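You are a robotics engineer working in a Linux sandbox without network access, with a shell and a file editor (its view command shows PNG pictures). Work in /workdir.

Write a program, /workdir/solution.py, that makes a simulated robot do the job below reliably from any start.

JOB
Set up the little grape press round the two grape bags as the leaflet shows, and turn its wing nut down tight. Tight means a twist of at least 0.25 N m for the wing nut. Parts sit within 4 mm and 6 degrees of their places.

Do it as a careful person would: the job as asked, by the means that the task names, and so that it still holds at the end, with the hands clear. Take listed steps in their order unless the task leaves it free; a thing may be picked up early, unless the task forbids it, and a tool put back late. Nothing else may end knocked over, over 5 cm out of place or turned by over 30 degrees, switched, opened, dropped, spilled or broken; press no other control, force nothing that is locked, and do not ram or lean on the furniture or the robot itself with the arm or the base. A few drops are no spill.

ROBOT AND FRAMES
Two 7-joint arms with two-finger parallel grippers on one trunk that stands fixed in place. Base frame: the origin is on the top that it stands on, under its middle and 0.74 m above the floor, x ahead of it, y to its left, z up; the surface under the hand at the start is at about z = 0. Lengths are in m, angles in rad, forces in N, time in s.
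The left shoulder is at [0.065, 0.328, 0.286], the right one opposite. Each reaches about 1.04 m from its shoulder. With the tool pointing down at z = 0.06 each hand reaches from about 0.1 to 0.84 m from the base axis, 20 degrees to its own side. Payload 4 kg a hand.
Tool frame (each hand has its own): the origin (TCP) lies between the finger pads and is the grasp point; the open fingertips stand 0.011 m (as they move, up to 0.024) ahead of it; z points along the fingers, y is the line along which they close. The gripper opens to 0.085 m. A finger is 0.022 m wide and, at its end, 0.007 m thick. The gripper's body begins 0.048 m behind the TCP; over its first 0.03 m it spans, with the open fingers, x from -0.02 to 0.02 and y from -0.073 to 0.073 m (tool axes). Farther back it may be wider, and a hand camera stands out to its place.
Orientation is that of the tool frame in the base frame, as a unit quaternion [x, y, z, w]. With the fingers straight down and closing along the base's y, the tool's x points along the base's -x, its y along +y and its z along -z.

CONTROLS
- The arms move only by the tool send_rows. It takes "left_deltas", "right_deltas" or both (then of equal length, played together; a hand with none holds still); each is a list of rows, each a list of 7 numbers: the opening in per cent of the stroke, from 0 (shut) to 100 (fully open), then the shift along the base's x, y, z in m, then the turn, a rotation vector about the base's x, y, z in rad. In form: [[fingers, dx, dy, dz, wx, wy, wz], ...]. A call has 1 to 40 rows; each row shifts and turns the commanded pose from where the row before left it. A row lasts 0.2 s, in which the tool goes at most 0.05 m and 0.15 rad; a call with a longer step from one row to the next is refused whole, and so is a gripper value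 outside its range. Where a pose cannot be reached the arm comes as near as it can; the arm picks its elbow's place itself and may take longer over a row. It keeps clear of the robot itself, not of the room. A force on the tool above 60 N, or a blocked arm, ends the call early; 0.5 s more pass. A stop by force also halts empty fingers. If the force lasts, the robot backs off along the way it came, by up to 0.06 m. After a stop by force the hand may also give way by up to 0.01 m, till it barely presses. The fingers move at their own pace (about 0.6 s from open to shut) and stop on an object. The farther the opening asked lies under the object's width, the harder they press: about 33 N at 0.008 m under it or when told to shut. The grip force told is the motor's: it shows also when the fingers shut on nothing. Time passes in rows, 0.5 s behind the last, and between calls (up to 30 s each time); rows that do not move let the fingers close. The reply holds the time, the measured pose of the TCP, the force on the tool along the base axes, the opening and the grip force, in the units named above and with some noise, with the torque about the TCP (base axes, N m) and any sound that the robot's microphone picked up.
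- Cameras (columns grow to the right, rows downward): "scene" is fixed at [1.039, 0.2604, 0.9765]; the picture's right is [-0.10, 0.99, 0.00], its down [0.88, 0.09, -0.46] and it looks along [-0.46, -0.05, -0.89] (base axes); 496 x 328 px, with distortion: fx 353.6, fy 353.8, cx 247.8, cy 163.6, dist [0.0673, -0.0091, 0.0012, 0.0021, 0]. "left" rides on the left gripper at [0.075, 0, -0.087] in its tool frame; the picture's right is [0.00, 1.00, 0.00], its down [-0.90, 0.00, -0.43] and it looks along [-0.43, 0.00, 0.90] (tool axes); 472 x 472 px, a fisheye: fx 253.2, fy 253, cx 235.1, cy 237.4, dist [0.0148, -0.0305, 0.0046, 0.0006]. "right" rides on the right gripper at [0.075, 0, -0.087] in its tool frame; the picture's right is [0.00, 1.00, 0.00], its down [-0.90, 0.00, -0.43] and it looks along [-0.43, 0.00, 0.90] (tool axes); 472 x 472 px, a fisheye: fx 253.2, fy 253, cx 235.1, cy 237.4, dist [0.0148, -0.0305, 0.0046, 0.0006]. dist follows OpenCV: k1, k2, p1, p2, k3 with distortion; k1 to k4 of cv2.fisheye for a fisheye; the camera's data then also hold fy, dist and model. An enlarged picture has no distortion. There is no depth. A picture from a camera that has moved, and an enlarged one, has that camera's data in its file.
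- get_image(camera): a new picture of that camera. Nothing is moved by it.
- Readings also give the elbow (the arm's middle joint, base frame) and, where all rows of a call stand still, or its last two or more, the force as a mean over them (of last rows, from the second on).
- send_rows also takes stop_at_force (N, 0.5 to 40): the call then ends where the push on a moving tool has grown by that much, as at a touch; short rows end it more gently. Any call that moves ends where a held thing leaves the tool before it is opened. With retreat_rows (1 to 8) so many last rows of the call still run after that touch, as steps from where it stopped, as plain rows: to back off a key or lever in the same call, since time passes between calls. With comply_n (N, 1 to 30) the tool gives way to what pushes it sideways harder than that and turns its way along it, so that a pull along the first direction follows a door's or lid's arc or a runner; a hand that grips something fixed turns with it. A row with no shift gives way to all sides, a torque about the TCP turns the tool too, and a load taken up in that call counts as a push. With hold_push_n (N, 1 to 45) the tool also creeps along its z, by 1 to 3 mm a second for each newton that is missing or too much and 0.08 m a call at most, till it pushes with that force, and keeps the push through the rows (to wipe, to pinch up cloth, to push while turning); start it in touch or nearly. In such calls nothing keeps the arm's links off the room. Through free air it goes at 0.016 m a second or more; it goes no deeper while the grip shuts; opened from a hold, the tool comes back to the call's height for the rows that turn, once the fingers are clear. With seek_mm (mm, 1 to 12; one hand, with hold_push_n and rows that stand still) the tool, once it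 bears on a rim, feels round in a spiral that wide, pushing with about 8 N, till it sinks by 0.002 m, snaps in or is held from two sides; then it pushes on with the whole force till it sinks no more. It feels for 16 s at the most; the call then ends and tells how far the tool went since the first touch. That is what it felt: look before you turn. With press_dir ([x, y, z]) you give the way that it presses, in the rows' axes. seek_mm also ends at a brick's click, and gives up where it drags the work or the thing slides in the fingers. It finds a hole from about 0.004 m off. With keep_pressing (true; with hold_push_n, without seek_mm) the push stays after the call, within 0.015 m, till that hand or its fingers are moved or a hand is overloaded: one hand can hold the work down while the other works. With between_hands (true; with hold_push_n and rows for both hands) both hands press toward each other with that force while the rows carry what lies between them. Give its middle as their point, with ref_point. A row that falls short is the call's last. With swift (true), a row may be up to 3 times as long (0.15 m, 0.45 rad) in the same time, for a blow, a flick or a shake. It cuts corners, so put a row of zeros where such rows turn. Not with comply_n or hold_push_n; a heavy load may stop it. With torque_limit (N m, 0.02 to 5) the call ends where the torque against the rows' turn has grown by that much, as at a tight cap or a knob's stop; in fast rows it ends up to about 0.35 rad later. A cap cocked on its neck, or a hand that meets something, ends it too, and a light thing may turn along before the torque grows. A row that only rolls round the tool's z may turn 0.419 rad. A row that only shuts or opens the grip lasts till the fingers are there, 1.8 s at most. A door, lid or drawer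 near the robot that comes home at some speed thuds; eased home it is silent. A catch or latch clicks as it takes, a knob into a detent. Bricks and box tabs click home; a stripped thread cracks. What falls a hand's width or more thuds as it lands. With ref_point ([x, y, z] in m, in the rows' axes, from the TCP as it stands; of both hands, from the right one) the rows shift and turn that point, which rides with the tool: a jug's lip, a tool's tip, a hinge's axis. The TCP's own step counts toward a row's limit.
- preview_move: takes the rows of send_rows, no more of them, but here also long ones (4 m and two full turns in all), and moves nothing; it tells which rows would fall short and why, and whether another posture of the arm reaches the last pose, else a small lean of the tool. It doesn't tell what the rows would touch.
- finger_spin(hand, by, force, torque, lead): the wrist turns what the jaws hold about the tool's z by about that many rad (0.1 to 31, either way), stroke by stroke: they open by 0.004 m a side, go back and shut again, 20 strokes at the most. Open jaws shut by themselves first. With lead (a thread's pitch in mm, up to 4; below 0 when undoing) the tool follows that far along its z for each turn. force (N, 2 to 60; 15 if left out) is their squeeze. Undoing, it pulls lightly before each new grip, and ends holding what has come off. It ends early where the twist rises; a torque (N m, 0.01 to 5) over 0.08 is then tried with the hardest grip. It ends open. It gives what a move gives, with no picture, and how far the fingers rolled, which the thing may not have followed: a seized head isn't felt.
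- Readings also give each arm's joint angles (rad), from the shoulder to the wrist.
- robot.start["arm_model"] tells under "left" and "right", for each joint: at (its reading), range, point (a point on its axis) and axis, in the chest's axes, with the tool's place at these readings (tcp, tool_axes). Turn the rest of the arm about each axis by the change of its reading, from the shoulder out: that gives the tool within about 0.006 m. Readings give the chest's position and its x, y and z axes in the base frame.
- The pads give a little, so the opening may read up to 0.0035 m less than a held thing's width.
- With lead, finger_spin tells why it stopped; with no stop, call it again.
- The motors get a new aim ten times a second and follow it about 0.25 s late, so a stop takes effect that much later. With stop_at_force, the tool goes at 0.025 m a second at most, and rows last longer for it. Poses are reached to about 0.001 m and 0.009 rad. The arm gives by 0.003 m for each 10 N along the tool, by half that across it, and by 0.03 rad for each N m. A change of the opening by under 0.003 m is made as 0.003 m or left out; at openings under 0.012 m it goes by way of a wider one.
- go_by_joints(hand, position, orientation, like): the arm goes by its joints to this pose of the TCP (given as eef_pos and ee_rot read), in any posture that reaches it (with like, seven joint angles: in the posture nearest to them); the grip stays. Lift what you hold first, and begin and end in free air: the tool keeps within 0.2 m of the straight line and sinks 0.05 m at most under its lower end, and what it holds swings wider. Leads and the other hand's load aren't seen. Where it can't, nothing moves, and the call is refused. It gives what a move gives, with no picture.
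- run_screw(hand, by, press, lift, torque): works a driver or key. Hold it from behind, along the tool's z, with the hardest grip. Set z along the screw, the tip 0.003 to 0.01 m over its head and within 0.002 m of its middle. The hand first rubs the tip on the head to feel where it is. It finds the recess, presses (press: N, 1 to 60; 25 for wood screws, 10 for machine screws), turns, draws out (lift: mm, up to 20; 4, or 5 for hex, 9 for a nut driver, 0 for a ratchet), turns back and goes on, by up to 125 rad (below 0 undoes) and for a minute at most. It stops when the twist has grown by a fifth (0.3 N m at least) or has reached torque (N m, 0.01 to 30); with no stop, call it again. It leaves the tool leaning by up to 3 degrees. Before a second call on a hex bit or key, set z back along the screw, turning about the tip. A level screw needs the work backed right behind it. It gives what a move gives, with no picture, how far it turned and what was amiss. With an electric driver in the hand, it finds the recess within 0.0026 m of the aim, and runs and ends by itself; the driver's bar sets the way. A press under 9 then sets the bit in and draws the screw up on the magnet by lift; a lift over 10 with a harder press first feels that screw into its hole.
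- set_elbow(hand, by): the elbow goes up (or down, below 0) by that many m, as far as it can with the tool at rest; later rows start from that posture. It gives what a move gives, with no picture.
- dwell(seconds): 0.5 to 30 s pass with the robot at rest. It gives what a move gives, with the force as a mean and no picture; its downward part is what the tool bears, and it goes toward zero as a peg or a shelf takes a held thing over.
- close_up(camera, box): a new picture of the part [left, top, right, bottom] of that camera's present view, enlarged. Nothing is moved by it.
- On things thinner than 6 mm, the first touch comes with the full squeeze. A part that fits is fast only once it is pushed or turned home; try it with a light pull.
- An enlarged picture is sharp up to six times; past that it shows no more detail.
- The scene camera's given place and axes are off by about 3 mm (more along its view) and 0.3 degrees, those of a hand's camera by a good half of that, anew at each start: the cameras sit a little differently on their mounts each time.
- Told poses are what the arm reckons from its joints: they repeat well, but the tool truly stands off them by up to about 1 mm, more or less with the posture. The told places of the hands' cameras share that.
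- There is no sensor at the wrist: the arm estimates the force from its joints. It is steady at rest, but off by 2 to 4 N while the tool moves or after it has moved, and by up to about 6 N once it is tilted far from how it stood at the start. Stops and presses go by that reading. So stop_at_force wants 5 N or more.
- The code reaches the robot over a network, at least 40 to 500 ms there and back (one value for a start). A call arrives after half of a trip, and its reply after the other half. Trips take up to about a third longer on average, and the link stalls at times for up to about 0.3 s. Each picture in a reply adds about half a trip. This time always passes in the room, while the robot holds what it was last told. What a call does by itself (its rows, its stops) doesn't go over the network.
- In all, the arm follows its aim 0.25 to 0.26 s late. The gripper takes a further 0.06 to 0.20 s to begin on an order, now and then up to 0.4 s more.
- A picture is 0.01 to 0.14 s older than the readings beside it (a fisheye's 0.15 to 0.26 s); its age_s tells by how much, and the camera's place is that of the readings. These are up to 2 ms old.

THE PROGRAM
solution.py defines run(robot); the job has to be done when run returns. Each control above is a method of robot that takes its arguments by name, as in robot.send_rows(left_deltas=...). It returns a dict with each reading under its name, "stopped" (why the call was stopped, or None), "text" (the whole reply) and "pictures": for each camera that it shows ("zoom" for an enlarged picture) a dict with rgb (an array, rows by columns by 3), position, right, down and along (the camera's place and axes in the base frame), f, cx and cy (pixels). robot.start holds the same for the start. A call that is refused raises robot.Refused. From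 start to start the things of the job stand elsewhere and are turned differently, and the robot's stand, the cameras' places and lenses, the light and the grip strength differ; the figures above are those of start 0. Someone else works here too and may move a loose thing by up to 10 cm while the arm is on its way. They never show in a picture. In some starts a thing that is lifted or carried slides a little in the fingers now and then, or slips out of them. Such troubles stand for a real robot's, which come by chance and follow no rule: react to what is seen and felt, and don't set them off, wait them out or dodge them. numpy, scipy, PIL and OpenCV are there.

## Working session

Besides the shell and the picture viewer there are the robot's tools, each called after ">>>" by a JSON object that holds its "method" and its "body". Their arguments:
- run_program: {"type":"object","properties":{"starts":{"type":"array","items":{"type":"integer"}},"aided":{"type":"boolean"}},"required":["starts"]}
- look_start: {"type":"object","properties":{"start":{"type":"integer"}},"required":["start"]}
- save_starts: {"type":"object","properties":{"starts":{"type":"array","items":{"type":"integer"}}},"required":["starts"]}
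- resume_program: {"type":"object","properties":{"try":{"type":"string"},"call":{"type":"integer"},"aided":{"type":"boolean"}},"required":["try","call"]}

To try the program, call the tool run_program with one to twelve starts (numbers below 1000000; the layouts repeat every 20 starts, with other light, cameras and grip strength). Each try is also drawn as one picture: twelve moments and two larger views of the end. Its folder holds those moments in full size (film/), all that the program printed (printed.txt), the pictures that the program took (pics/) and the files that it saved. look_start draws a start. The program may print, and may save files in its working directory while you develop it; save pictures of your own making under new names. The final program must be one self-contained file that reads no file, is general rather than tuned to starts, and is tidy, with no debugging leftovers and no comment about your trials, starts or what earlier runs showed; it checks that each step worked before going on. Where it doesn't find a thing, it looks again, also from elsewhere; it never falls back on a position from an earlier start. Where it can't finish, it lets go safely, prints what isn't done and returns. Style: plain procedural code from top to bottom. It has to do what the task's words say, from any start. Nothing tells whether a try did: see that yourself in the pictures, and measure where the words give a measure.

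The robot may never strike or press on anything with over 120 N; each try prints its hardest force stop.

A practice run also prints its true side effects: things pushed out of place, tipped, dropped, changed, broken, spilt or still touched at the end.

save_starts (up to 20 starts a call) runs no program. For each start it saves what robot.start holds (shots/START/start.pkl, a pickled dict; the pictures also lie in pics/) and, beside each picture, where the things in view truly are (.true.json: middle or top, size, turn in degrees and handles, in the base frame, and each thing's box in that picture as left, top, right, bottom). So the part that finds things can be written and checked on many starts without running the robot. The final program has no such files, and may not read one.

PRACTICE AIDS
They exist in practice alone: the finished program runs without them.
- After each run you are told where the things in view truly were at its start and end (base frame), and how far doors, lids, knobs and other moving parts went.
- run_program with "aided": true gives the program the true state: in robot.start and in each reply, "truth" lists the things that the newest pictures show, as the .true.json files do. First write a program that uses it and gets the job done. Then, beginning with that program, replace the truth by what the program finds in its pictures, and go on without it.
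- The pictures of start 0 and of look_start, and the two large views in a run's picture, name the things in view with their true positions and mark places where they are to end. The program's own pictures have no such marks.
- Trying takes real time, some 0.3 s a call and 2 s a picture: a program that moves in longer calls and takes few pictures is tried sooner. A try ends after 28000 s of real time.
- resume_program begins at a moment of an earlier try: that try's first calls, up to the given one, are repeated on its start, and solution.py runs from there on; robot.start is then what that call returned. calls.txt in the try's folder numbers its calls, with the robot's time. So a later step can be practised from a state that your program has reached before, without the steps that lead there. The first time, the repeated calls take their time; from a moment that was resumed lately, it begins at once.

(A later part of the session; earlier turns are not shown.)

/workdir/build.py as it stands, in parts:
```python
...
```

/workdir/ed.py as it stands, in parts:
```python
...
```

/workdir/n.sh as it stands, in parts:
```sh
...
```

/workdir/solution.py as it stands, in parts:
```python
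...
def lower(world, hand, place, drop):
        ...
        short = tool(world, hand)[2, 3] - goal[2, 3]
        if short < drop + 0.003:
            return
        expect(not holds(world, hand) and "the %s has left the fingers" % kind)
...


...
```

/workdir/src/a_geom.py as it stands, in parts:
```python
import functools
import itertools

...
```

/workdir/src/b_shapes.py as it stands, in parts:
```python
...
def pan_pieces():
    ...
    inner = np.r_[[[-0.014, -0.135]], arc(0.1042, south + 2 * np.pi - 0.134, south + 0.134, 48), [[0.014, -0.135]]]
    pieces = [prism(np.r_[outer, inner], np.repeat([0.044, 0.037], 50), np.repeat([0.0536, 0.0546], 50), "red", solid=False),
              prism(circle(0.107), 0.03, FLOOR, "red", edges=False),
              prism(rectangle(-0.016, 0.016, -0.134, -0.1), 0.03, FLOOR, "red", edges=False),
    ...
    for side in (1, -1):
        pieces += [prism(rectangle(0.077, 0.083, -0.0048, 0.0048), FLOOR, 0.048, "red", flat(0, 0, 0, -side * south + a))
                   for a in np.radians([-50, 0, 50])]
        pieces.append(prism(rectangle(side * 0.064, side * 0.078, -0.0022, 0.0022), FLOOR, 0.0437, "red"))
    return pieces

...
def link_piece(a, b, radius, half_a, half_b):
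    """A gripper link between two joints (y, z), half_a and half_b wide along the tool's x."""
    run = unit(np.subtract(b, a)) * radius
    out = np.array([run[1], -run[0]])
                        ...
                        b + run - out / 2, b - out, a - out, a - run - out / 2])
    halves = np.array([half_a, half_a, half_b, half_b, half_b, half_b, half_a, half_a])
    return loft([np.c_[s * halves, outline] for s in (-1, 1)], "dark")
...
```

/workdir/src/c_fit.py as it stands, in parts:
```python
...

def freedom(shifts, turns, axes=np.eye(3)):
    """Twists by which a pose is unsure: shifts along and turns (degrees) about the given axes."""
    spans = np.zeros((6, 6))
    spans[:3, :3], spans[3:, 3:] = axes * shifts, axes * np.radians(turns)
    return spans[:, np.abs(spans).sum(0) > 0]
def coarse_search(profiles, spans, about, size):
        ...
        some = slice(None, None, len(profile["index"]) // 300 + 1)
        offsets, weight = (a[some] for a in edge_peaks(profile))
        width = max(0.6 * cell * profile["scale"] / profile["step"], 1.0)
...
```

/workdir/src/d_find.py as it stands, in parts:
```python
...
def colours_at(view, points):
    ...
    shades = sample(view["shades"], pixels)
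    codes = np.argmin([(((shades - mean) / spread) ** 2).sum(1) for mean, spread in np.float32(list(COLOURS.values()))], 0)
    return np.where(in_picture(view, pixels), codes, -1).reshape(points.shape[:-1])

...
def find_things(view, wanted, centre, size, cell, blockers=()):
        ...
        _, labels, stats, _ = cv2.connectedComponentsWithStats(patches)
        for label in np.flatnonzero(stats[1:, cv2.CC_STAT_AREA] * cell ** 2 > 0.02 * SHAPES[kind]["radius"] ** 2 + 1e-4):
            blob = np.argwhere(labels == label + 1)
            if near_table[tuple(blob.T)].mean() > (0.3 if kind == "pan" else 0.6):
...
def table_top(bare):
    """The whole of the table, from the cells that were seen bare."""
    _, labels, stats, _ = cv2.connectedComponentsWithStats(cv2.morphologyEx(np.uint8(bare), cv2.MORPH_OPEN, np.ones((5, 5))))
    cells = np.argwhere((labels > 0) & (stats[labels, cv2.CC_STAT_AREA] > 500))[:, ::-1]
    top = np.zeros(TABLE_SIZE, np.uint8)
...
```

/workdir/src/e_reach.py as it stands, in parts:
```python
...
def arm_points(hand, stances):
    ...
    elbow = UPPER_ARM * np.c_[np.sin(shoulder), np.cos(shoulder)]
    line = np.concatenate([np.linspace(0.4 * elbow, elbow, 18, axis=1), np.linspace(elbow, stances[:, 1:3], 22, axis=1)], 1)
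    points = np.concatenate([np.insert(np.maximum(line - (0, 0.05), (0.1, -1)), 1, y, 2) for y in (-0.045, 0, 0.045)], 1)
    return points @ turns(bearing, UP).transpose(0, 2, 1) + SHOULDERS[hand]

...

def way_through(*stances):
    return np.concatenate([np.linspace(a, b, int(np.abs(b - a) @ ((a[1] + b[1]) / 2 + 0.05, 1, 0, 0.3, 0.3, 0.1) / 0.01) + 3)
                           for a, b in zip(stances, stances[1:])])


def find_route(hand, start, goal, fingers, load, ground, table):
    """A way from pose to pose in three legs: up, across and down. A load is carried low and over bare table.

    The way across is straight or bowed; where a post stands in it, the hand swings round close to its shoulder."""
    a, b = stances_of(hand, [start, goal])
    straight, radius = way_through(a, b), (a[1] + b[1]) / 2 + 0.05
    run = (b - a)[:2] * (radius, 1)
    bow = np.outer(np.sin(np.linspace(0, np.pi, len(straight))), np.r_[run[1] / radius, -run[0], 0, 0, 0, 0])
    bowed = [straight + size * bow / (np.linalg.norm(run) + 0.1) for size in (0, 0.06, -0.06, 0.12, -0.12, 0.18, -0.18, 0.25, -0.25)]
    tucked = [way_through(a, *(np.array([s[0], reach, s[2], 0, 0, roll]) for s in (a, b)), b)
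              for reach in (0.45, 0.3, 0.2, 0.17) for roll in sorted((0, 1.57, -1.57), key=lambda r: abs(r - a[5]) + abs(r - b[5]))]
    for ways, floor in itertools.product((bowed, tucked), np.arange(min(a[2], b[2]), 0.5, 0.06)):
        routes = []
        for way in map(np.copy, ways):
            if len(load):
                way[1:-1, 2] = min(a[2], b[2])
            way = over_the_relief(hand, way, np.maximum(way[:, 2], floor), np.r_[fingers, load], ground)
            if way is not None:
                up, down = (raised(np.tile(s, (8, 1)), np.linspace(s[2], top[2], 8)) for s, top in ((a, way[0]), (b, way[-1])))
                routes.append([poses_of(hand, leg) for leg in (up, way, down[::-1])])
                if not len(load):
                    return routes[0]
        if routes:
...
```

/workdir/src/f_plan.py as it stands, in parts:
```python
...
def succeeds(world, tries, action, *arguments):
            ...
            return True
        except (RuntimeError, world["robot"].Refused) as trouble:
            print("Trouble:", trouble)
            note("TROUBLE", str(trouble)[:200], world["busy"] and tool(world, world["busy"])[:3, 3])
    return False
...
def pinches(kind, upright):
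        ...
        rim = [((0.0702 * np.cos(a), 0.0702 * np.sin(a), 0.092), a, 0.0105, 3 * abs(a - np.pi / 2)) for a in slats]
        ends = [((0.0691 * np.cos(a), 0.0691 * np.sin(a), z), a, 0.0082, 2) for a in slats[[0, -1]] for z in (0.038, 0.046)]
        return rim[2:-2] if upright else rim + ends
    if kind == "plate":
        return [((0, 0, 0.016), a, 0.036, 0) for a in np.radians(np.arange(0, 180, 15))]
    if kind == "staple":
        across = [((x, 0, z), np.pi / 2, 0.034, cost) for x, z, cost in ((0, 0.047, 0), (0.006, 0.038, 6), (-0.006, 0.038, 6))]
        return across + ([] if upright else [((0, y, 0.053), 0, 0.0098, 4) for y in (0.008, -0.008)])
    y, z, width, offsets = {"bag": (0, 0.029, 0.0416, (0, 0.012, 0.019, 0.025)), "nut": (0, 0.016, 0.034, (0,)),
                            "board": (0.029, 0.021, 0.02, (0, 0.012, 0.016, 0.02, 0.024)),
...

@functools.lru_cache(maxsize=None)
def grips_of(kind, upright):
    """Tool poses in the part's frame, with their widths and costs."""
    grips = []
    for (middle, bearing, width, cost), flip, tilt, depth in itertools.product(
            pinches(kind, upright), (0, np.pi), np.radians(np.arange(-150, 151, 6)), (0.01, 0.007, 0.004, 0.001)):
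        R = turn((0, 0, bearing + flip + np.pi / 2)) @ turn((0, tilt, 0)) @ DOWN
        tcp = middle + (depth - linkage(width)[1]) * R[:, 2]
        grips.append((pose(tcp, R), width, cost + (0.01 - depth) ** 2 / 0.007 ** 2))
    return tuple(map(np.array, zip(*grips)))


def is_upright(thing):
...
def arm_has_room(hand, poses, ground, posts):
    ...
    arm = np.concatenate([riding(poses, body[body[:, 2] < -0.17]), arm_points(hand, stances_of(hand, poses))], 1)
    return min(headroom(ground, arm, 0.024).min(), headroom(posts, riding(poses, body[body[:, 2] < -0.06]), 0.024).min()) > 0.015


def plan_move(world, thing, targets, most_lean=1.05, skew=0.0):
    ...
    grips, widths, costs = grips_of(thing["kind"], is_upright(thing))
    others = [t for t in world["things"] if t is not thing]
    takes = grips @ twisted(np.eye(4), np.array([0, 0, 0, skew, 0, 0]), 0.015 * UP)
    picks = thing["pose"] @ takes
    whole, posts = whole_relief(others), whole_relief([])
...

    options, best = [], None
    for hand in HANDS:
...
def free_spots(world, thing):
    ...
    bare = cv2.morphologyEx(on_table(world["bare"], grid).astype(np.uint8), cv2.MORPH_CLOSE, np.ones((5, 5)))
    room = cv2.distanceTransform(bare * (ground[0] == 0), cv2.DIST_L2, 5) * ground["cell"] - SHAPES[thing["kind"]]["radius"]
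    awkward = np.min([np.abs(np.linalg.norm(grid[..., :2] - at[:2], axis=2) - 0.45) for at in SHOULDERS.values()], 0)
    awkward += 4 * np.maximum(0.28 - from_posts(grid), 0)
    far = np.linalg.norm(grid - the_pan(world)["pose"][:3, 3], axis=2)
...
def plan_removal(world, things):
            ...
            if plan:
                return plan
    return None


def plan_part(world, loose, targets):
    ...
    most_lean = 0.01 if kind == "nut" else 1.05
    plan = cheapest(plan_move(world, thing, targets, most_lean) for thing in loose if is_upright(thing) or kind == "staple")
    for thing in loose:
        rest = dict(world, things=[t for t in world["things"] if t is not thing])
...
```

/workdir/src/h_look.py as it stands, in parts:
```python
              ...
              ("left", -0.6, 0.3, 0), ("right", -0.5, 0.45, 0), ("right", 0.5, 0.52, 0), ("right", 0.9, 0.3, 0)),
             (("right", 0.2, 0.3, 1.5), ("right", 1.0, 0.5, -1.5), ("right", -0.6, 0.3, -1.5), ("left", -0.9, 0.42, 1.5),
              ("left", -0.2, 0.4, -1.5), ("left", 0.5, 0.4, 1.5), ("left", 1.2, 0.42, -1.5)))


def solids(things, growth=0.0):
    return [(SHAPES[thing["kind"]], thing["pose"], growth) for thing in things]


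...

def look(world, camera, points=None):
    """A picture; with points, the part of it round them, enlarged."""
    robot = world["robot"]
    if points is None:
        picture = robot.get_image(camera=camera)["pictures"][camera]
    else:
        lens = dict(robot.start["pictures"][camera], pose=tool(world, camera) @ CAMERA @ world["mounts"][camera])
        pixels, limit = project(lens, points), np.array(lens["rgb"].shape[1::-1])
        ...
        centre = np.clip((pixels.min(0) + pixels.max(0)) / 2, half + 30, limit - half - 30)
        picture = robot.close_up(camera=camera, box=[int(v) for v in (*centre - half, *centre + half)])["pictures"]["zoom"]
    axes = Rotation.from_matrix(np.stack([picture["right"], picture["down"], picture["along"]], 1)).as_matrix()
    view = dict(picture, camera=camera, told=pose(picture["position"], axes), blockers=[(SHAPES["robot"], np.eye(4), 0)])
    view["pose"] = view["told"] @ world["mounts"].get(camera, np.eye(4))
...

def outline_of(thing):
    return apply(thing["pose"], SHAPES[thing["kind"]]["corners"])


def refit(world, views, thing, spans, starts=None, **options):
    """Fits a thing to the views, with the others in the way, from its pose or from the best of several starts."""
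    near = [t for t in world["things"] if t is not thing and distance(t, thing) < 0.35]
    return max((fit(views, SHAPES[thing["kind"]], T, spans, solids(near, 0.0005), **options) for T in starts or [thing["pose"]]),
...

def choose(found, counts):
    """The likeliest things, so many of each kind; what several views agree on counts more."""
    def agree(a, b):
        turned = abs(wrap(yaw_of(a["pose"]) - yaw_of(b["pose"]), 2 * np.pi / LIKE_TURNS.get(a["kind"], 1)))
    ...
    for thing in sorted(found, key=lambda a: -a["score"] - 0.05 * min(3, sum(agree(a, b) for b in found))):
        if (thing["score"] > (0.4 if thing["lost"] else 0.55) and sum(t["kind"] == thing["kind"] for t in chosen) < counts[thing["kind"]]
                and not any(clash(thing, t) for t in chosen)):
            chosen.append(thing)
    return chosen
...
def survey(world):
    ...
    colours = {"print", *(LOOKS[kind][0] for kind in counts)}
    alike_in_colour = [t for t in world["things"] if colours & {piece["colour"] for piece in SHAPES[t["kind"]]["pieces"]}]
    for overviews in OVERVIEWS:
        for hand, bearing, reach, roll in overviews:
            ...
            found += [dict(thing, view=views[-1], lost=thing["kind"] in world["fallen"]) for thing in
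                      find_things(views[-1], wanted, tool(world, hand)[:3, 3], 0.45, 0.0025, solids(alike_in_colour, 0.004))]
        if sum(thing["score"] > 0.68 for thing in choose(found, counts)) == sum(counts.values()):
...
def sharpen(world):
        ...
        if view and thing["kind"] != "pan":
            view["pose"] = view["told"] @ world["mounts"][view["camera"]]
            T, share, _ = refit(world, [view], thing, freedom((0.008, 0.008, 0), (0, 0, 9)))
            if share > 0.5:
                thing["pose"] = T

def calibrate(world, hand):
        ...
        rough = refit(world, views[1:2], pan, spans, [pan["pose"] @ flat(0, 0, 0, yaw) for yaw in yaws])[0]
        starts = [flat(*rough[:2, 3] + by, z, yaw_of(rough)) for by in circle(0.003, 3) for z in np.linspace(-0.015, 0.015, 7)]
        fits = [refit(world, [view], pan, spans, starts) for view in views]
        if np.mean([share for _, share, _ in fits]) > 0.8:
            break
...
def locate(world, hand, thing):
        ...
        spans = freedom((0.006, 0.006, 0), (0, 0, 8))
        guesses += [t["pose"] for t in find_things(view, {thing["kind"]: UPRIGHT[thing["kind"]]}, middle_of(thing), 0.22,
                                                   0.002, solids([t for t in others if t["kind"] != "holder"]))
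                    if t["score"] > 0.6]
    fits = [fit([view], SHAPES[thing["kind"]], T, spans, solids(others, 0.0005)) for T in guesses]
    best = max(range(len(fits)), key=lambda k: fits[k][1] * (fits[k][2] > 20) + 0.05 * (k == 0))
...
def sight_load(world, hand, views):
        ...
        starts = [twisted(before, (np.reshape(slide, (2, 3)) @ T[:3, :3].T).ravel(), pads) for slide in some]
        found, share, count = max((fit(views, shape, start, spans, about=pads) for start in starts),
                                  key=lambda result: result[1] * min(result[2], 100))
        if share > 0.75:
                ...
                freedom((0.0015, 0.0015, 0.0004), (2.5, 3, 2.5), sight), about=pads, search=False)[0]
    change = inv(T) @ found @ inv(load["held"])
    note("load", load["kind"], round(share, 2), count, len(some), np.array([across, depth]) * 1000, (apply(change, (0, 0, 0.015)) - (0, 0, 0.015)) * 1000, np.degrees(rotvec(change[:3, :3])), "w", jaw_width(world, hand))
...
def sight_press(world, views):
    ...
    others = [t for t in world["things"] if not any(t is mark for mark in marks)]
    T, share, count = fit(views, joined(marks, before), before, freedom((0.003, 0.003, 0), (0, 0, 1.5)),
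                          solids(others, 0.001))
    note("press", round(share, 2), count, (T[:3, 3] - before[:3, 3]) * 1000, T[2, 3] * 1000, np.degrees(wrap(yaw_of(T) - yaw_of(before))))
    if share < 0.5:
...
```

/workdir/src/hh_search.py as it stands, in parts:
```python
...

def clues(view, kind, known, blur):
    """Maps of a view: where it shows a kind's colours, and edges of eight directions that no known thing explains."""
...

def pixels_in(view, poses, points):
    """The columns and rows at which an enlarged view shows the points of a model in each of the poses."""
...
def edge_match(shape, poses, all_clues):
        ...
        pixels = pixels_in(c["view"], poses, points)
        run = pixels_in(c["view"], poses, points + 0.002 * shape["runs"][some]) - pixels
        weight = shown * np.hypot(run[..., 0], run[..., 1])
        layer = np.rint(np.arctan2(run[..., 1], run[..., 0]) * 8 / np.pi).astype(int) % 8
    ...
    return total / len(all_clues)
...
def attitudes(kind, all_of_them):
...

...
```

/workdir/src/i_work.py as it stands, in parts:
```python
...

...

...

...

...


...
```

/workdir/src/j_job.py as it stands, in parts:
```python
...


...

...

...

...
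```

```bash
cd /workdir && python - <<'E'
from ed import *
# ---- header
sub('a_geom','import functools\n','''"""Sets up the little grape press round its two bags, and turns the wing nut down tight.

The hands' cameras find the parts by colour and outline, and solid models of the parts are fitted to the edges in the
pictures. Step by step, as the leaflet shows, a part is picked up, sighted in the fingers together with the press,
lowered by feel and looked at in its place. A part that was moved or has fallen is searched for and taken up again.
"""
import functools
''')
# ---- shapes
sub('b_shapes','''    pieces = [prism(np.r_[outer, inner], np.repeat([0.044, 0.037], 50), np.repeat([0.0536, 0.0546], 50), "red", solid=False),
''','''    foot, top = np.repeat([0.044, 0.037], 50), np.repeat([0.0536, 0.0546], 50)
    pieces = [prism(np.r_[outer, inner], foot, top, "red", solid=False),
''')
sub('b_shapes','''        pieces += [prism(rectangle(0.077, 0.083, -0.0048, 0.0048), FLOOR, 0.048, "red", flat(0, 0, 0, -side * south + a))
                   for a in np.radians([-50, 0, 50])]
''','''        pieces += [prism(rectangle(0.077, 0.083, -0.0048, 0.0048), FLOOR, 0.048, "red", flat(0, 0, 0, side * a))
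                   for a in np.radians([40, 90, 140])]
''')
cut('b_shapes','''    run = unit(np.subtract(b, a)) * radius''','''    halves = np.array''','''    along = unit(np.subtract(b, a)) * radius
    out = np.array([along[1], -along[0]])
    outline = np.array([a - along + out / 2, a + out, b + out, b + along + out / 2,
                        b + along - out / 2, b - out, a - out, a - along - out / 2])
''')
# ---- fit
sub('c_fit','def freedom(shifts, turns, axes','def freedom(shifts, degrees, axes')
sub('c_fit','axes * np.radians(turns)','axes * np.radians(degrees)')
sub('c_fit','shifts along and turns (degrees) about','shifts along and turns about')
sub('c_fit','offsets, weight = (a[some] for a in edge_peaks(profile))','weight = edge_peaks(profile)[1][some]')
s=open('src/c_fit.py').read();open('src/c_fit.py','w').write(s.rstrip('\n')+'\n')
# ---- find
sub('d_find','''    codes = np.argmin([(((shades - mean) / spread) ** 2).sum(1) for mean, spread in np.float32(list(COLOURS.values()))], 0)
    return np.where(in_picture(view, pixels), codes, -1)''','''    misfits = [(((shades - mean) / spread) ** 2).sum(1) for mean, spread in np.float32(list(COLOURS.values()))]
    return np.where(in_picture(view, pixels), np.argmin(misfits, 0), -1)''')
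sub('d_find','''        for label in np.flatnonzero(stats[1:, cv2.CC_STAT_AREA] * cell ** 2 > 0.02 * SHAPES[kind]["radius"] ** 2 + 1e-4):
''','''        least_area = 0.02 * SHAPES[kind]["radius"] ** 2 + 1e-4
        for label in np.flatnonzero(stats[1:, cv2.CC_STAT_AREA] * cell ** 2 > least_area):
''')
sub('d_find','''    _, labels, stats, _ = cv2.connectedComponentsWithStats(cv2.morphologyEx(np.uint8(bare), cv2.MORPH_OPEN, np.ones((5, 5))))
''','''    patches = cv2.morphologyEx(np.uint8(bare), cv2.MORPH_OPEN, np.ones((5, 5)))
    _, labels, stats, _ = cv2.connectedComponentsWithStats(patches)
''')
# ---- reach
cut('e_reach','''    line = np.concatenate([np.linspace(0.4''','''    return points @ turns(bearing''','''    upper, lower_arm = np.linspace(0.4 * elbow, elbow, 18, axis=1), np.linspace(elbow, stances[:, 1:3], 22, axis=1)
    underside = np.maximum(np.concatenate([upper, lower_arm], 1) - (0, 0.05), (0.1, -1))
    points = np.concatenate([np.insert(underside, 1, y, 2) for y in (-0.045, 0, 0.045)], 1)
''')
cut('e_reach','def way_through','''    for ways, floor in''','''def way_through(*stances):
    """Stances about a centimetre apart, on straight legs through the given ones."""
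    legs = []
    for a, b in zip(stances, stances[1:]):
        length = np.abs(b - a) @ ((a[1] + b[1]) / 2 + 0.05, 1, 0, 0.3, 0.3, 0.1)
        legs.append(np.linspace(a, b, int(length / 0.01) + 3))
    return np.concatenate(legs)


def straight_up(stance, height):
    return raised(np.tile(stance, (8, 1)), np.linspace(stance[2], height, 8))


def find_route(hand, start, goal, fingers, load, ground, table):
    """A way from pose to pose in three legs: up, across and down. A load is carried low and over bare table.

    The way across is straight or bowed; where a post stands in it, the hand swings round close to its shoulder."""
    a, b = stances_of(hand, [start, goal])
    straight, radius = way_through(a, b), (a[1] + b[1]) / 2 + 0.05
    chord = (b - a)[:2] * (radius, 1)
    sideways = np.r_[chord[1] / radius, -chord[0], 0, 0, 0, 0] / (np.linalg.norm(chord) + 0.1)
    bow = np.outer(np.sin(np.linspace(0, np.pi, len(straight))), sideways)
    bowed = [straight + size * bow for size in (0, 0.06, -0.06, 0.12, -0.12, 0.18, -0.18, 0.25, -0.25)]
    rolls = sorted((0, 1.57, -1.57), key=lambda roll: abs(roll - a[5]) + abs(roll - b[5]))
    tucked = [way_through(a, *(np.array([s[0], reach, s[2], 0, 0, roll]) for s in (a, b)), b)
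              for reach in (0.45, 0.3, 0.2, 0.17) for roll in rolls]
''')
cut('e_reach','''                up, down = (raised''','''                if not len(load):
                    return''','''                legs = (straight_up(a, way[0, 2]), way, straight_up(b, way[-1, 2])[::-1])
                routes.append([poses_of(hand, leg) for leg in legs])
''')
# ---- plan
sub('f_plan','''        ends = [((0.0691 * np.cos(a), 0.0691 * np.sin(a), z), a, 0.0082, 2) for a in slats[[0, -1]] for z in (0.038, 0.046)]
''','''        ends = [((0.0691 * np.cos(a), 0.0691 * np.sin(a), z), a, 0.0082, 2)
                for a in slats[[0, -1]] for z in (0.038, 0.046)]
''')
sub('f_plan','''        across = [((x, 0, z), np.pi / 2, 0.034, cost) for x, z, cost in ((0, 0.047, 0), (0.006, 0.038, 6), (-0.006, 0.038, 6))]
''','''        across = [((x, 0, z), np.pi / 2, 0.034, cost)
                  for x, z, cost in ((0, 0.047, 0), (0.006, 0.038, 6), (-0.006, 0.038, 6))]
''')
sub('f_plan','''    return min(headroom(ground, arm, 0.024).min(), headroom(posts, riding(poses, body[body[:, 2] < -0.06]), 0.024).min()) > 0.015
''','''    palm = riding(poses, body[body[:, 2] < -0.06])
    return min(headroom(ground, arm, 0.024).min(), headroom(posts, palm, 0.024).min()) > 0.015
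''')
cut('f_plan','''    @functools.lru_cache(maxsize=None)
    def at_pick''','''    options, best = [], None''','''    @functools.lru_cache(maxsize=None)
    def at_pick(i):
        shut = tightness(without, fingers_at(picks[i], widths[i], widths[i]))
        return min((max(shut, tightness(with_it, fingers_at(picks[i], widths[i], opening))), opening)
                   for opening in widths[i] + np.array([0.02, 0.012, 0.03, 0.007]))

    @functools.lru_cache(maxsize=None)
    def at_target(k, i):
        T = targets[k][0] @ grips[i]
        return tightness(there, np.concatenate([fingers_at(T, widths[i], widths[i] + more) for more in (0, RELEASE)]))

''')
sub('f_plan','''    room = cv2.distanceTransform(bare * (ground[0] == 0), cv2.DIST_L2, 5) * ground["cell"] - SHAPES[thing["kind"]]["radius"]
''','''    room = cv2.distanceTransform(bare * (ground[0] == 0), cv2.DIST_L2, 5) * ground["cell"]
    room -= SHAPES[thing["kind"]]["radius"]
''')
sub('f_plan','''    plan = cheapest(plan_move(world, thing, targets, most_lean) for thing in loose if is_upright(thing) or kind == "staple")
''','''    ready = [thing for thing in loose if is_upright(thing) or kind == "staple"]
    plan = cheapest(plan_move(world, thing, targets, most_lean) for thing in ready)
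''')
sub('f_plan','''        except (RuntimeError, world["robot"].Refused) as trouble:
''','''        except (RuntimeError, ValueError, LookupError, cv2.error, world["robot"].Refused) as trouble:
''')
sub('f_plan','''            note("TROUBLE", str(trouble)[:200],''','''            note("TROUBLE", str(trouble)[:200], "" if isinstance(trouble, RuntimeError) else "CRASH " + __import__("traceback").format_exc(),''')
# ---- look
cut('h_look','''             (("right", 0.2, 0.3, 1.5)''','''

def solids''','''             (("right", 0.2, 0.3, 1.5), ("right", 1.0, 0.5, -1.5), ("right", -0.6, 0.3, -1.5),
              ("left", -0.9, 0.42, 1.5), ("left", -0.2, 0.4, -1.5), ("left", 0.5, 0.4, 1.5), ("left", 1.2, 0.42, -1.5)))
''')
sub('h_look','''        picture = robot.close_up(camera=camera, box=[int(v) for v in (*centre - half, *centre + half)])["pictures"]["zoom"]
''','''        box = [int(v) for v in (*centre - half, *centre + half)]
        picture = robot.close_up(camera=camera, box=box)["pictures"]["zoom"]
''')
cut('h_look','''    view = dict(picture, camera=camera''','''

def outline_of''','''    told = pose(picture["position"], axes)
    own_body = [(SHAPES["robot"], np.eye(4), 0), (gripper(jaw_width(world, hand)), tool(world, hand), 0.0015)]
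    return dict(picture, hand=hand, told=told, pose=told @ world["mounts"][hand], blockers=own_body)
''')
sub('h_look','''def look(world, camera, points=None):
    """A picture; with points''','''def look(world, hand, points=None):
    """A picture from a hand's camera; with points''')
sub('h_look','robot.get_image(camera=camera)["pictures"][camera]','robot.get_image(camera=hand)["pictures"][hand]')
sub('h_look','''dict(robot.start["pictures"][camera], pose=tool(world, camera) @ CAMERA @ world["mounts"][camera])''','''dict(robot.start["pictures"][hand], pose=tool(world, hand) @ CAMERA @ world["mounts"][hand])''')
sub('h_look','robot.close_up(camera=camera, box=box)','robot.close_up(camera=hand, box=box)')
sub('h_look','world["mounts"][view["camera"]]','world["mounts"][view["hand"]]')
cut('h_look','''    near = [t for t in world["things"] if t is not thing and distance''','''

def choose''','''    near = solids([t for t in world["things"] if t is not thing and distance(t, thing) < 0.35], 0.0005)
    fits = [fit(views, SHAPES[thing["kind"]], T, spans, near, **options) for T in starts or [thing["pose"]]]
    return max(fits, key=lambda result: result[1] * min(result[2], 40))
''')
cut('h_look','''        if (thing["score"] > (0.4 if''','''            chosen.append(thing)''','''        likely = thing["score"] > (0.4 if thing["lost"] else 0.55)
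        wanted = sum(t["kind"] == thing["kind"] for t in chosen) < counts[thing["kind"]]
        if likely and wanted and not any(clash(thing, t) for t in chosen):
''')
sub('h_look','''    alike_in_colour = [t for t in world["things"] if colours & {piece["colour"] for piece in SHAPES[t["kind"]]["pieces"]}]
''','''    decoys = [t for t in world["things"] if colours & {piece["colour"] for piece in SHAPES[t["kind"]]["pieces"]}]
''')
sub('h_look','0.0025, solids(alike_in_colour, 0.004))]','0.0025, solids(decoys, 0.004))]')
sub('h_look','''        starts = [flat(*rough[:2, 3] + by, z, yaw_of(rough)) for by in circle(0.003, 3) for z in np.linspace(-0.015, 0.015, 7)]
''','''        starts = [flat(*rough[:2, 3] + by, z, yaw_of(rough))
                  for by in circle(0.003, 3) for z in np.linspace(-0.015, 0.015, 7)]
''')
cut('h_look','''        guesses += [t["pose"] for t in find_things(view''','''    fits = [fit([view]''','''        blockers = solids([t for t in others if t["kind"] != "holder"])
        found = find_things(view, {thing["kind"]: UPRIGHT[thing["kind"]]}, middle_of(thing), 0.22, 0.002, blockers)
        guesses += [t["pose"] for t in found if t["score"] > 0.6]
''')
sub('h_look','''        found, share, count = max((fit(views, shape, start, spans, about=pads) for start in starts),
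                                  key=''','''        found, share, _ = max((fit(views, shape, start, spans, about=pads) for start in starts),
                              key=''')
cut('h_look','''    change = inv(T) @ found''','''    if share > 0.5:
        load["pose"]''','''    note("load", load["kind"], round(share, 2), 0, len(some), np.array([across, depth]) * 1000, (apply(inv(T) @ found @ inv(load["held"]), (0, 0, 0.015)) - (0, 0, 0.015)) * 1000, np.degrees(rotvec((inv(T) @ found @ inv(load["held"]))[:3, :3])), "w", jaw_width(world, hand))
''')
sub('h_look','''    T, share, count = fit(views, joined(marks, before), before, freedom((0.003, 0.003, 0), (0, 0, 1.5)),
                          solids(others, 0.001))
    note("press", round(share, 2), count,''','''    spans = freedom((0.003, 0.003, 0), (0, 0, 1.5))
    T, share, _ = fit(views, joined(marks, before), before, spans, solids(others, 0.001))
    note("press", round(share, 2), 0,''')
# ---- search
cut('hh_search','def clues','''def pixels_in''','''def unexplained(view, known):
    """A mask of a view without the edges of the known things."""
    mask = np.ones(view["rgb"].shape[:2], np.uint8)
    for shape, T, _ in known:
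        index = seen_edges(view, shape, T, [other for other in known if other[1] is not T])
        points, runs = apply(T, shape["points"][index]), 0.0016 * shape["runs"][index] @ T[:3, :3].T
        if len(index):
            strokes = np.stack([project(view, points - runs), project(view, points + runs)], 1)
            cv2.polylines(mask, np.int32(np.rint(strokes)), False, 0, 4)
    return mask


def clues(view, kind, known, blur):
    """Maps of a view: where it shows a kind's colours, and edges of eight directions that no known thing explains."""
    rows, cols = np.indices(view["rgb"].shape[:2])
    rays = np.dstack([(cols - view["cx"]) / view["f"], (rows - view["cy"]) / view["f"], np.ones(rows.shape)])
    own = np.isin(colours_at(view, apply(view["pose"], rays)), [CODES[name] for name in LOOKS[kind]])
    image = cv2.GaussianBlur(view["rgb"].astype(np.float32), (0, 0), 1.0)
    brightness = image.mean(2, keepdims=True) + 25
    down, right = (2 * change @ CONTRAST / brightness for change in np.gradient(image, axis=(0, 1)))
    width = 0.6 * blur * view["f"] / view["pose"][2, 3]
    disc = cv2.getStructuringElement(cv2.MORPH_ELLIPSE, (2 * int(width) + 1,) * 2)
    bearings = np.arange(8) * np.pi / 8
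    strength = np.array([np.linalg.norm(np.cos(a) * down - np.sin(a) * right, axis=2) for a in bearings])
    strength = np.maximum(strength - np.roll(strength, 4, 0) * 2, 0) * unexplained(view, known)
    edges = [cv2.GaussianBlur(cv2.dilate(np.float32(s ** 2 / (s ** 2 + 0.07 ** 2)), disc), (0, 0), width)
             for s in strength]
    return {"view": view, "colour": cv2.GaussianBlur(np.float32(own), (0, 0), width / 1.2), "edges": np.array(edges)}


''')
cut('hh_search','''        run = pixels_in(''','''        total += (looked_up''','''        along = pixels_in(c["view"], poses, points + 0.002 * shape["runs"][some]) - pixels
        weight = shown * np.hypot(along[..., 0], along[..., 1])
        layer = np.rint(np.arctan2(along[..., 1], along[..., 0]) * 8 / np.pi).astype(int) % 8
''')
cut('hh_search','''        tips = [tilt * np.array''','''

def righted''','''        tilts = np.arange(0.28, np.pi / min(2, LIKE_ROLLS.get(kind, 1)), 0.28)
        tips = [tilt * np.array([np.cos(a), np.sin(a), 0])
                for tilt in tilts for a in np.arange(0, 2 * np.pi / LIKE_TURNS[kind], 0.28 / np.sin(tilt))]
    yaws = np.linspace(0, 2 * np.pi, 24 if all_of_them else 48, endpoint=False)
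    return [turn(yaw * UP) @ turn(tip) for tip in tips for yaw in yaws]
''')
cut('hh_search','''        for spread, all_clues, count in''','''                options = np.array([twisted''','''        scales = np.outer(np.linspace(0, 1, 150) ** 0.3, np.repeat([0.6 * step, 0.11], 3))
        for spread, count in ((1, 40), (0.7, 30), (0.5, 20), (0.35, 12), (0.25, 8)):
            all_clues = coarse if spread > 0.5 else fine
            for k, T in enumerate(poses):
                twists = spread * scales * random.normal(size=scales.shape)
''')
sub('hh_search','''    others = [t for t in world["things"] if t is not thing and not t.get("lost") and not (kind == "pan" and "step" in t)]
''','''    others = [t for t in world["things"]
              if t is not thing and not t.get("lost") and not (kind == "pan" and "step" in t)]
''')
# ---- work
cut('i_work','''    thing.update(held=held, width''','''    return plan


def release''','''    source = [] if thing.get("astray") else [thing["pose"]]
    thing.update(held=held, width=plan["width"], depth_error=None, in_the_way=False, source=source)
    lifted = above(hand, tool(world, hand), 0.04 if thing["kind"] == "staple" else 0.025)
    expect(glide(world, hand, lifted, stride=0.008))
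    thing["pose"] = tool(world, hand) @ thing["held"]
    seen = sight_load(world, hand, [look(world, hand, outline_of(thing))])
    expect(not seen and "the %s is not seen in the fingers" % thing["kind"])
''')
sub('i_work','''    eyes = np.concatenate([apply(t["pose"], EYE * [(1, 1, 1), (-1, 1, 1)]) for t in the_press(world) if t["kind"] == "half"])
''','''    eyes = np.concatenate([apply(half["pose"], EYE * [(1, 1, 1), (-1, 1, 1)]) for half in the_basket(world)])
''')
sub('i_work','''def eyes_near(''','''def the_basket(world):
    return [thing for thing in the_press(world) if thing["kind"] == "half"]


def eyes_near(''')
cut('i_work','''    expect(not sight_load(world, hand, views[1:])''','''    return target_of(world, load["kind"], place)''','''    expect(not sight_load(world, hand, views[1:]) and "the %s is not seen in the fingers" % load["kind"])
    sight_press(world, views)
    if load["kind"] == "staple":
        spans = freedom((0.001, 0.001, 0.0005), (0, 0, 0.7))
        for half in the_basket(world):
            half["pose"] = refit(world, views[1:], half, spans, search=False)[0]
        note("eyes", apply(inv(the_pan(world)["pose"]), eyes_near(world, load["pose"])) * 1000)
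''')
sub('i_work','''        expect(glide(world, hand, shifted(tool(world, hand), rise - short * UP), shifted(goal, rise + aside), stride=0.008))
''','''        back_up = shifted(tool(world, hand), rise - short * UP)
        expect(glide(world, hand, back_up, shifted(goal, rise + aside), stride=0.008))
''')
cut('i_work','''    target = thing["pose"] = the_pan(world)["pose"] @ place''','''    if share < 0.45:
        lose(thing, "is not seen in its place")''','''    spans = freedom((0.005, 0.005, 0.002), (1.5, 1.5, 6))
    thing["pose"], share, _ = refit(world, views, thing, spans, [the_pan(world)["pose"] @ place])
    note("check", thing["kind"], round(share, 2), 0, (middle_of(thing) - middle_of(dict(thing, pose=the_pan(world)["pose"] @ place))) * 1000, np.degrees(rotvec((inv(the_pan(world)["pose"] @ place) @ thing["pose"])[:3, :3])))
''')
sub('i_work','''    if "REVIEW" in globals(): REVIEW(world, views)
''','')
cut('i_work','''        stride, options = (0.025''','''        stop = play(world, hand, rows''','''        if slowly:
            stride, sink, options = 0.025, 0.025 * PITCH / (2 * np.pi), {"torque_limit": 0.5}
        else:
            stride, sink, options = 0.12, 0, {"torque_limit": 0.35, "hold_push_n": 6}
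        rows = np.tile([0, 0, -sink, 0, 0, -stride], (min(40, int((roll_of(hand, T) + 1.6) / stride) + 1), 1))
''')
# ---- job
sub('j_job','''    return sorted((t for t in world["things"] if t.get("astray") and near_press(world, t, 0)), key=lambda t: -middle_of(t)[2])
''','''    inside = [thing for thing in world["things"] if thing.get("astray") and near_press(world, thing, 0)]
    return sorted(inside, key=lambda thing: -middle_of(thing)[2])
''')
cut('j_job','def advance','''    world["redone"][step] +=''','''def plan_step(world, kind, options):
    """The next move towards one of the options (place, drop) for a kind; what lies astray in the press comes first."""
    loose = strays(world) or [t for t in world["things"] if t["kind"] == kind and "step" not in t]
    expect(not loose and "no %s is found" % kind)
    first = loose[0]
    if len(strays(world)) > 1 or first["kind"] != kind:
        plan = plan_removal(world, loose)
    else:
        targets = [(shifted(the_pan(world)["pose"] @ place, drop * UP), 200 * drop) for place, drop in options]
        plan = plan_part(world, loose, targets)
    if not plan:
        first["boxed_in"] = first.get("boxed_in", 0) + 1
        lose(first, "cannot be gripped where it lies")
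    plan["thing"]["boxed_in"] = 0
    return plan


def advance(world, step):
    """Makes one move of a step: books a part that sits well, clears the press, or brings a part in or nearer."""
    kind, slack = STEPS[step][0], 0.0032 + 0.0004 * world["redone"][step]
    for thing in (t for t in strays(world) if t["kind"] == kind):
        if thing.get("threaded"):
            return tighten(world, thing["threaded"], step, thing)
        for seat, place in free_places(world, step):
            if kind != "nut" and not thing.get("in_the_way") and sits(world, thing, place, slack):
                return thing.update(step=step, seat=seat, astray=False)
''')
sub('j_job','''    plan = pick(world, make_plan)
''','''    options = [(T, drop) for _, place in free_places(world, step)
               for T in alike(kind, place) for drop in DROPS.get(kind, (0,))]
    plan = pick(world, lambda: plan_step(world, kind, options))
''')
sub('j_job','''        if thing["step"] > knocked or thing.get("lost") or not sits(world, thing, STEPS[thing["step"]][1][thing["seat"]], 0.0048):
''','''        place = STEPS[thing["step"]][1][thing["seat"]]
        if thing["step"] > knocked or thing.get("lost") or not sits(world, thing, place, 0.0048):
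''')
sub('j_job','''        world["things"] = [t for t in world["things"] if t["kind"] in ("pan", "leaflet") or "step" in t or t.get("astray")]
''','''        world["things"] = [t for t in world["things"]
                           if t["kind"] in ("pan", "leaflet") or "step" in t or t.get("astray")]
''')
cut('j_job','''    world = {"robot": robot''','''    if succeeds(world, 3, begin)''','''    world = {
        "robot": robot, "reading": robot.start,
        "opening": dict.fromkeys(HANDS, STROKE),     # what each gripper is told
        "mounts": dict.fromkeys(HANDS, np.eye(4)),   # how each hand's camera sits off its told place
        "busy": None, "load": None,                  # the hand that is at work, and what it holds
        "things": [], "fallen": set(),               # what is known on the table, and the kinds that have slipped
        "bare": np.zeros(TABLE_SIZE, bool),          # where bare table was seen
        "goals": [],                                 # the tool poses of the present move
        "failures": {hand: [] for hand in HANDS},    # tool poses at which a move went wrong
        "mishaps": 0, "redone": [0] * len(STEPS),    # moves gone wrong in a row, and parts set anew in each step
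    }
''')
sub('x_dev','''def look(world, camera, points=None):''','''def look(world, camera, points=None):''')
E
python build.py && python lint.py && python -c "
import sys;sys.path.insert(0,'.');import solution;print('ok')"
```

```text
lines 2046 long []
unused top ['run'] twice set()
ok
```

```bash
cd /workdir && cp -r src bak/src_g && python t_s2.py 026_start75 2>&1 | tail -3 | cut -c1-200; python build.py x_dev && python -c "import solution"
```

```text
026_start75 146 staple 0.87 [0.506 0.431 0.006] tilt 90 7s [([0.58, 0.258, 0.033], 180.0, 0), ([0.506, 0.43, 0.005], -150.0, 90)]
```

>>> {"method": "run_program", "body": {"starts": [86,87], "aided": true}}

```text
start 86: the program ran to its end; ended at 1075 s after 456 calls; force stops 0; side effects: none; picture: runs/027_start86/film.png
truly, at the start (base frame, m): press pan middle [0.363, 0.289, 0.105], turned 178.0 degrees; basket half middle [0.266, 0.048, 0.05], turned -83.0 degrees; staple middle [0.58, 0.258, 0.033], turned 180.0 degrees; grape bag middle [0.419, 0.087, 0.025], turned -122.0 degrees; press board middle [0.461, -0.05, 0.015], turned 97.0 degrees; press block middle [0.533, 0.174, 0.011], turned -50.0 degrees; press block middle [0.574, -0.002, 0.011], turned -125.0 degrees; basket half middle [0.318, 0.658, 0.05], turned -90.0 degrees; staple middle [0.58, 0.342, 0.033], turned 180.0 degrees; grape bag middle [0.418, 0.519, 0.025], turned -123.0 degrees; press board middle [0.489, 0.655, 0.015], turned -91.0 degrees; press block middle [0.582, 0.481, 0.011], turned 52.0 degrees; press block middle [0.618, 0.633, 0.011], turned -96.0 degrees; thrust plate middle [0.198, -0.138, 0.013], turned -83.0 degrees; wing nut middle [0.393, 0.817, 0.017], turned 128.0 degrees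; leaflet middle [0.073, 0.629, 0.133], turned 92.0 degrees
truly, at the end (base frame, m): press pan middle [0.363, 0.289, 0.105], turned 178.0 degrees; basket half middle [0.365, 0.316, 0.09], turned -3.0 degrees; staple middle [0.278, 0.281, 0.128], turned 179.0 degrees; press board middle [0.362, 0.246, 0.105], turned 177.0 degrees; press block middle [0.365, 0.306, 0.153], turned -5.0 degrees; press block middle [0.333, 0.278, 0.131], turned 86.0 degrees; basket half middle [0.362, 0.238, 0.09], turned 177.0 degrees; staple middle [0.448, 0.273, 0.128], turned 179.0 degrees; press board middle [0.366, 0.309, 0.105], turned -3.0 degrees; press block middle [0.393, 0.273, 0.131], turned 85.0 degrees; press block middle [0.359, 0.249, 0.153], turned -4.0 degrees; thrust plate middle [0.362, 0.277, 0.177], turned 91.0 degrees; wing nut middle [0.363, 0.277, 0.207], turned 111.0 degrees; leaflet middle [0.073, 0.629, 0.133], turned 92.0 degrees; back board middle [0.3, -0.895, 0.07], turned 90.0 degrees
The press is set up and its wing nut is tight.

start 87: the program ran to its end; ended at 1208 s after 478 calls; force stops 0; side effects: none; picture: runs/027_start87/film.png
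truly, at the start (base frame, m): press pan middle [0.258, 0.287, 0.105], turned 94.0 degrees; basket half middle [0.198, 0.045, 0.05], turned -107.0 degrees; staple middle [0.48, 0.258, 0.033], turned -180.0 degrees; grape bag middle [0.455, 0.084, 0.025], turned 26.0 degrees; press board middle [0.347, -0.079, 0.015], turned 142.0 degrees; press block middle [0.515, -0.069, 0.011], turned -94.0 degrees; press block middle [0.347, 0.066, 0.011], turned 90.0 degrees; basket half middle [0.168, 0.547, 0.05], turned 93.0 degrees; staple middle [0.48, 0.342, 0.033], turned -180.0 degrees; grape bag middle [0.357, 0.469, 0.025], turned 71.0 degrees; press board middle [0.41, 0.644, 0.015], turned -105.0 degrees; press block middle [0.483, 0.492, 0.011], turned 72.0 degrees; press block middle [0.275, 0.538, 0.011], turned -70.0 degrees; thrust plate middle [0.076, -0.16, 0.013], turned 31.0 degrees; wing nut middle [0.189, 0.775, 0.017], turned 173.0 degrees
truly, at the end (base frame, m): press pan middle [0.258, 0.287, 0.105], turned 94.0 degrees; basket half middle [0.207, 0.284, 0.09], turned 93.0 degrees; staple middle [0.25, 0.202, 0.128], turned 91.0 degrees; press board middle [0.214, 0.284, 0.105], turned 94.0 degrees; press block middle [0.244, 0.316, 0.131], turned -176.0 degrees; press block middle [0.247, 0.257, 0.131], turned 2.0 degrees; basket half middle [0.285, 0.288, 0.09], turned -87.0 degrees; staple middle [0.242, 0.371, 0.128], turned -90.0 degrees; press board middle [0.277, 0.289, 0.105], turned -87.0 degrees; press block middle [0.275, 0.288, 0.153], turned -89.0 degrees; press block middle [0.217, 0.287, 0.153], turned 90.0 degrees; thrust plate middle [0.245, 0.287, 0.177], turned 1.0 degrees; wing nut middle [0.246, 0.286, 0.207], turned 29.0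 degrees; leaflet middle [-0.027, 0.608, 0.133], turned 93.0 degrees; back board middle [0.2, -0.895, 0.07], turned 90.0 degrees; side board middle [0.25, -0.895, 0.053], turned 90.0 degrees
Trouble: the board does not go down into its place
The press is set up and its wing nut is tight.
```

```bash
cd /workdir && python t_err.py runs/027_start* | sed -E 's/(bag|hal|pla|nut)\([^)]*\) ?//g; s/runs.027_start//'; ./n.sh 027_start87 "plan|check|lower|load|TROUBLE" 170 | grep -A22 -m1 "plan board"; python t_blk.py block '027_*' | head -5;  python t_blk.py block '027_*' | tail -2
```

```text
86 sta(-0.5,-1.6,-0|1) sta(-0.3,0.4,-0|1) boa(-0.5,-2.1,-0|-1) boa(-2.3,-0.2,-0|-1) blo(0.6,-0.6,-0|-1) blo(-1.5,2.3,-0|-2) blo(2.6,-0.5,-0|-1) blo(-1.4,-0.7,-0|-2) 
87 sta(-0.3,-2.5,0|-4) sta(-0.0,1.4,0|-3) boa(0.1,-1.0,0|0) boa(0.7,0.8,0|0) blo(-0.1,-0.6,0|-1) blo(-0.2,-0.5,0|-1) blo(1.9,-0.6,0|-2) blo(0.8,-0.7,0|-1) 
[157] plan board right 4.3 [0.366, -0.053, 0.0] 0.04 [0.944, 0.378, 0.058, 0.0, -0.209, -1.609] False
[167] load board 0.98 0 1 [0.276, 1.288] [-0.023, 1.373, 0.148] [0.84, -1.544, 0.06] w 0.02
[171] load board 0.96 0 1 [-1.394, 1.615] [-1.53, -0.818, -1.029] [-0.056, 0.034, -0.051] w 0.02
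[174] lower [0.332, 0.003, 45.297] stopped in row 6 (right hand): the force [1.6, 0.0, 0.6]
[177] load board 0.98 0 1 [-0.188, 0.813] [-0.392, -0.448, -0.121] [-1.64, 5.373, -0.193] w 0.02
[180] lower [0.759, 0.084, 3.31] None [2.5, -2.9, 3.9]
[183] load board 1.0 0 1 [-1.226, 0.743] [-1.255, -0.136, -0.715] [1.84, 10.061, 0.074] w 0.02
[186] lower [0.231, -0.508, 60.136] stopped in row 4 (right hand): the force [3.4, -2.7, 2.4]
[187] TROUBLE the board does not go down into its place  [0.295, 0.275, 0.191]
[191] load board 0.94 0 1 [2.586, 1.608] [1.604, 0.938, 1.816] [-0.173, -5.531, 0.011] w 0.02
[195] plan board right 4.4 [0.367, -0.055, 0.0] 0.04 [0.513, 0.409, 0.058, 0.0, -0.209, 1.972] False
[204] load board 0.99 0 1 [0.173, 1.802] [-0.161, 0.041, 0.022] [-0.87, -1.794, -0.242] w 0.02
[207] load board 0.99 0 1 [-0.103, 1.601] [-0.303, 0.455, -0.092] [-0.121, 0.583, 0.111] w 0.02
[210] lower [-0.53, -0.235, 0.224] None [1.7, 0.5, -0.2]
[214] check board 0.93 0 [-0.09, -0.555, 0.188] [-0.622, -0.09, 0.193]
[214] plan board left 5.2 [0.378, 0.654, 0.0] 0.04 [0.626, 0.4, 0.058, 0.0, -0.209, 0.683] False
[225] load board 1.0 0 1 [0.755, 1.543] [0.246, 0.3, 0.331] [0.715, -1.507, 0.369] w 0.02
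[228] load board 0.99 0 1 [-0.346, 1.24] [-0.512, 0.083, -0.202] [0.234, 0.235, 0.015] w 0.02
[231] lower [-0.33, -0.039, 0.695] None [-0.6, 0.6, -0.5]
[235] check board 0.97 0 [-0.402, 0.838, -0.306] [-0.603, 0.625, -0.099]
[235] plan block right 4.3 [0.347, 0.068, 0.0] 0.042 [0.877, 0.449, 0.053, 0.0, -0.105, 0.688] False
[246] load block 1.0 0 1 [0.359, 2.349] [0.782, -0.141, 0.639] [-0.009, -2.146, 0.372] w 0.022
[249] load block 1.0 0 1 [0.015, 0.269] [0.003, 0.395, 0.013] [0.123, 2.773, -0.129] w 0.022
tilt off | pick x z | aim x y z | letgo x y | pan x y | check x y | check err x y
[[ -7.1  25.6   0.7  -0.6   0.7   0.2  -0.7   0.1   0.5  -0.6  -0.5   3.3   0.1   2.6  -0.8]
 [  7.6 -19.4  -0.7  -0.3  -0.7  -0.3  -3.2  -0.5  -1.2  -0.    0.4  -1.6  -0.9  -1.2   0.8]
 [ -5.3  29.3  -1.9  -0.6  -1.9   0.5  -1.9  -1.8   0.4  -0.9  -0.5  -1.   -0.3  -0.1  -1.3]
 [  8.1 -20.7   0.9  -0.6  -0.    1.5  -0.    0.2   0.4  -0.5   1.    0.5  -0.9  -0.2  -0.2]
9 [-1.4  7.  -0.2 -0.3 -0.2  0.3 -1.4 -0.3  0.1 -0.2 -0.1  0.1 -0.1  0.1 -0.2]
[11.3 25.4  0.8  0.3  0.7  0.6  2.1  0.7  0.6  0.6  0.7  1.3  0.6  1.   0.8]
```

```bash
cd /workdir && python - <<'E'
from ed import *
sub('i_work','''        if short < drop + 0.003:
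''','''        if short < drop + (0.003 if world["reading"]["stopped"] else 0.005):
''')
E
python build.py && python lint.py && cp solution.py bak/final_1.py && python build.py x_dev && python -c "import solution"
```

```text
lines 2046 long []
unused top ['run'] twice set()
```

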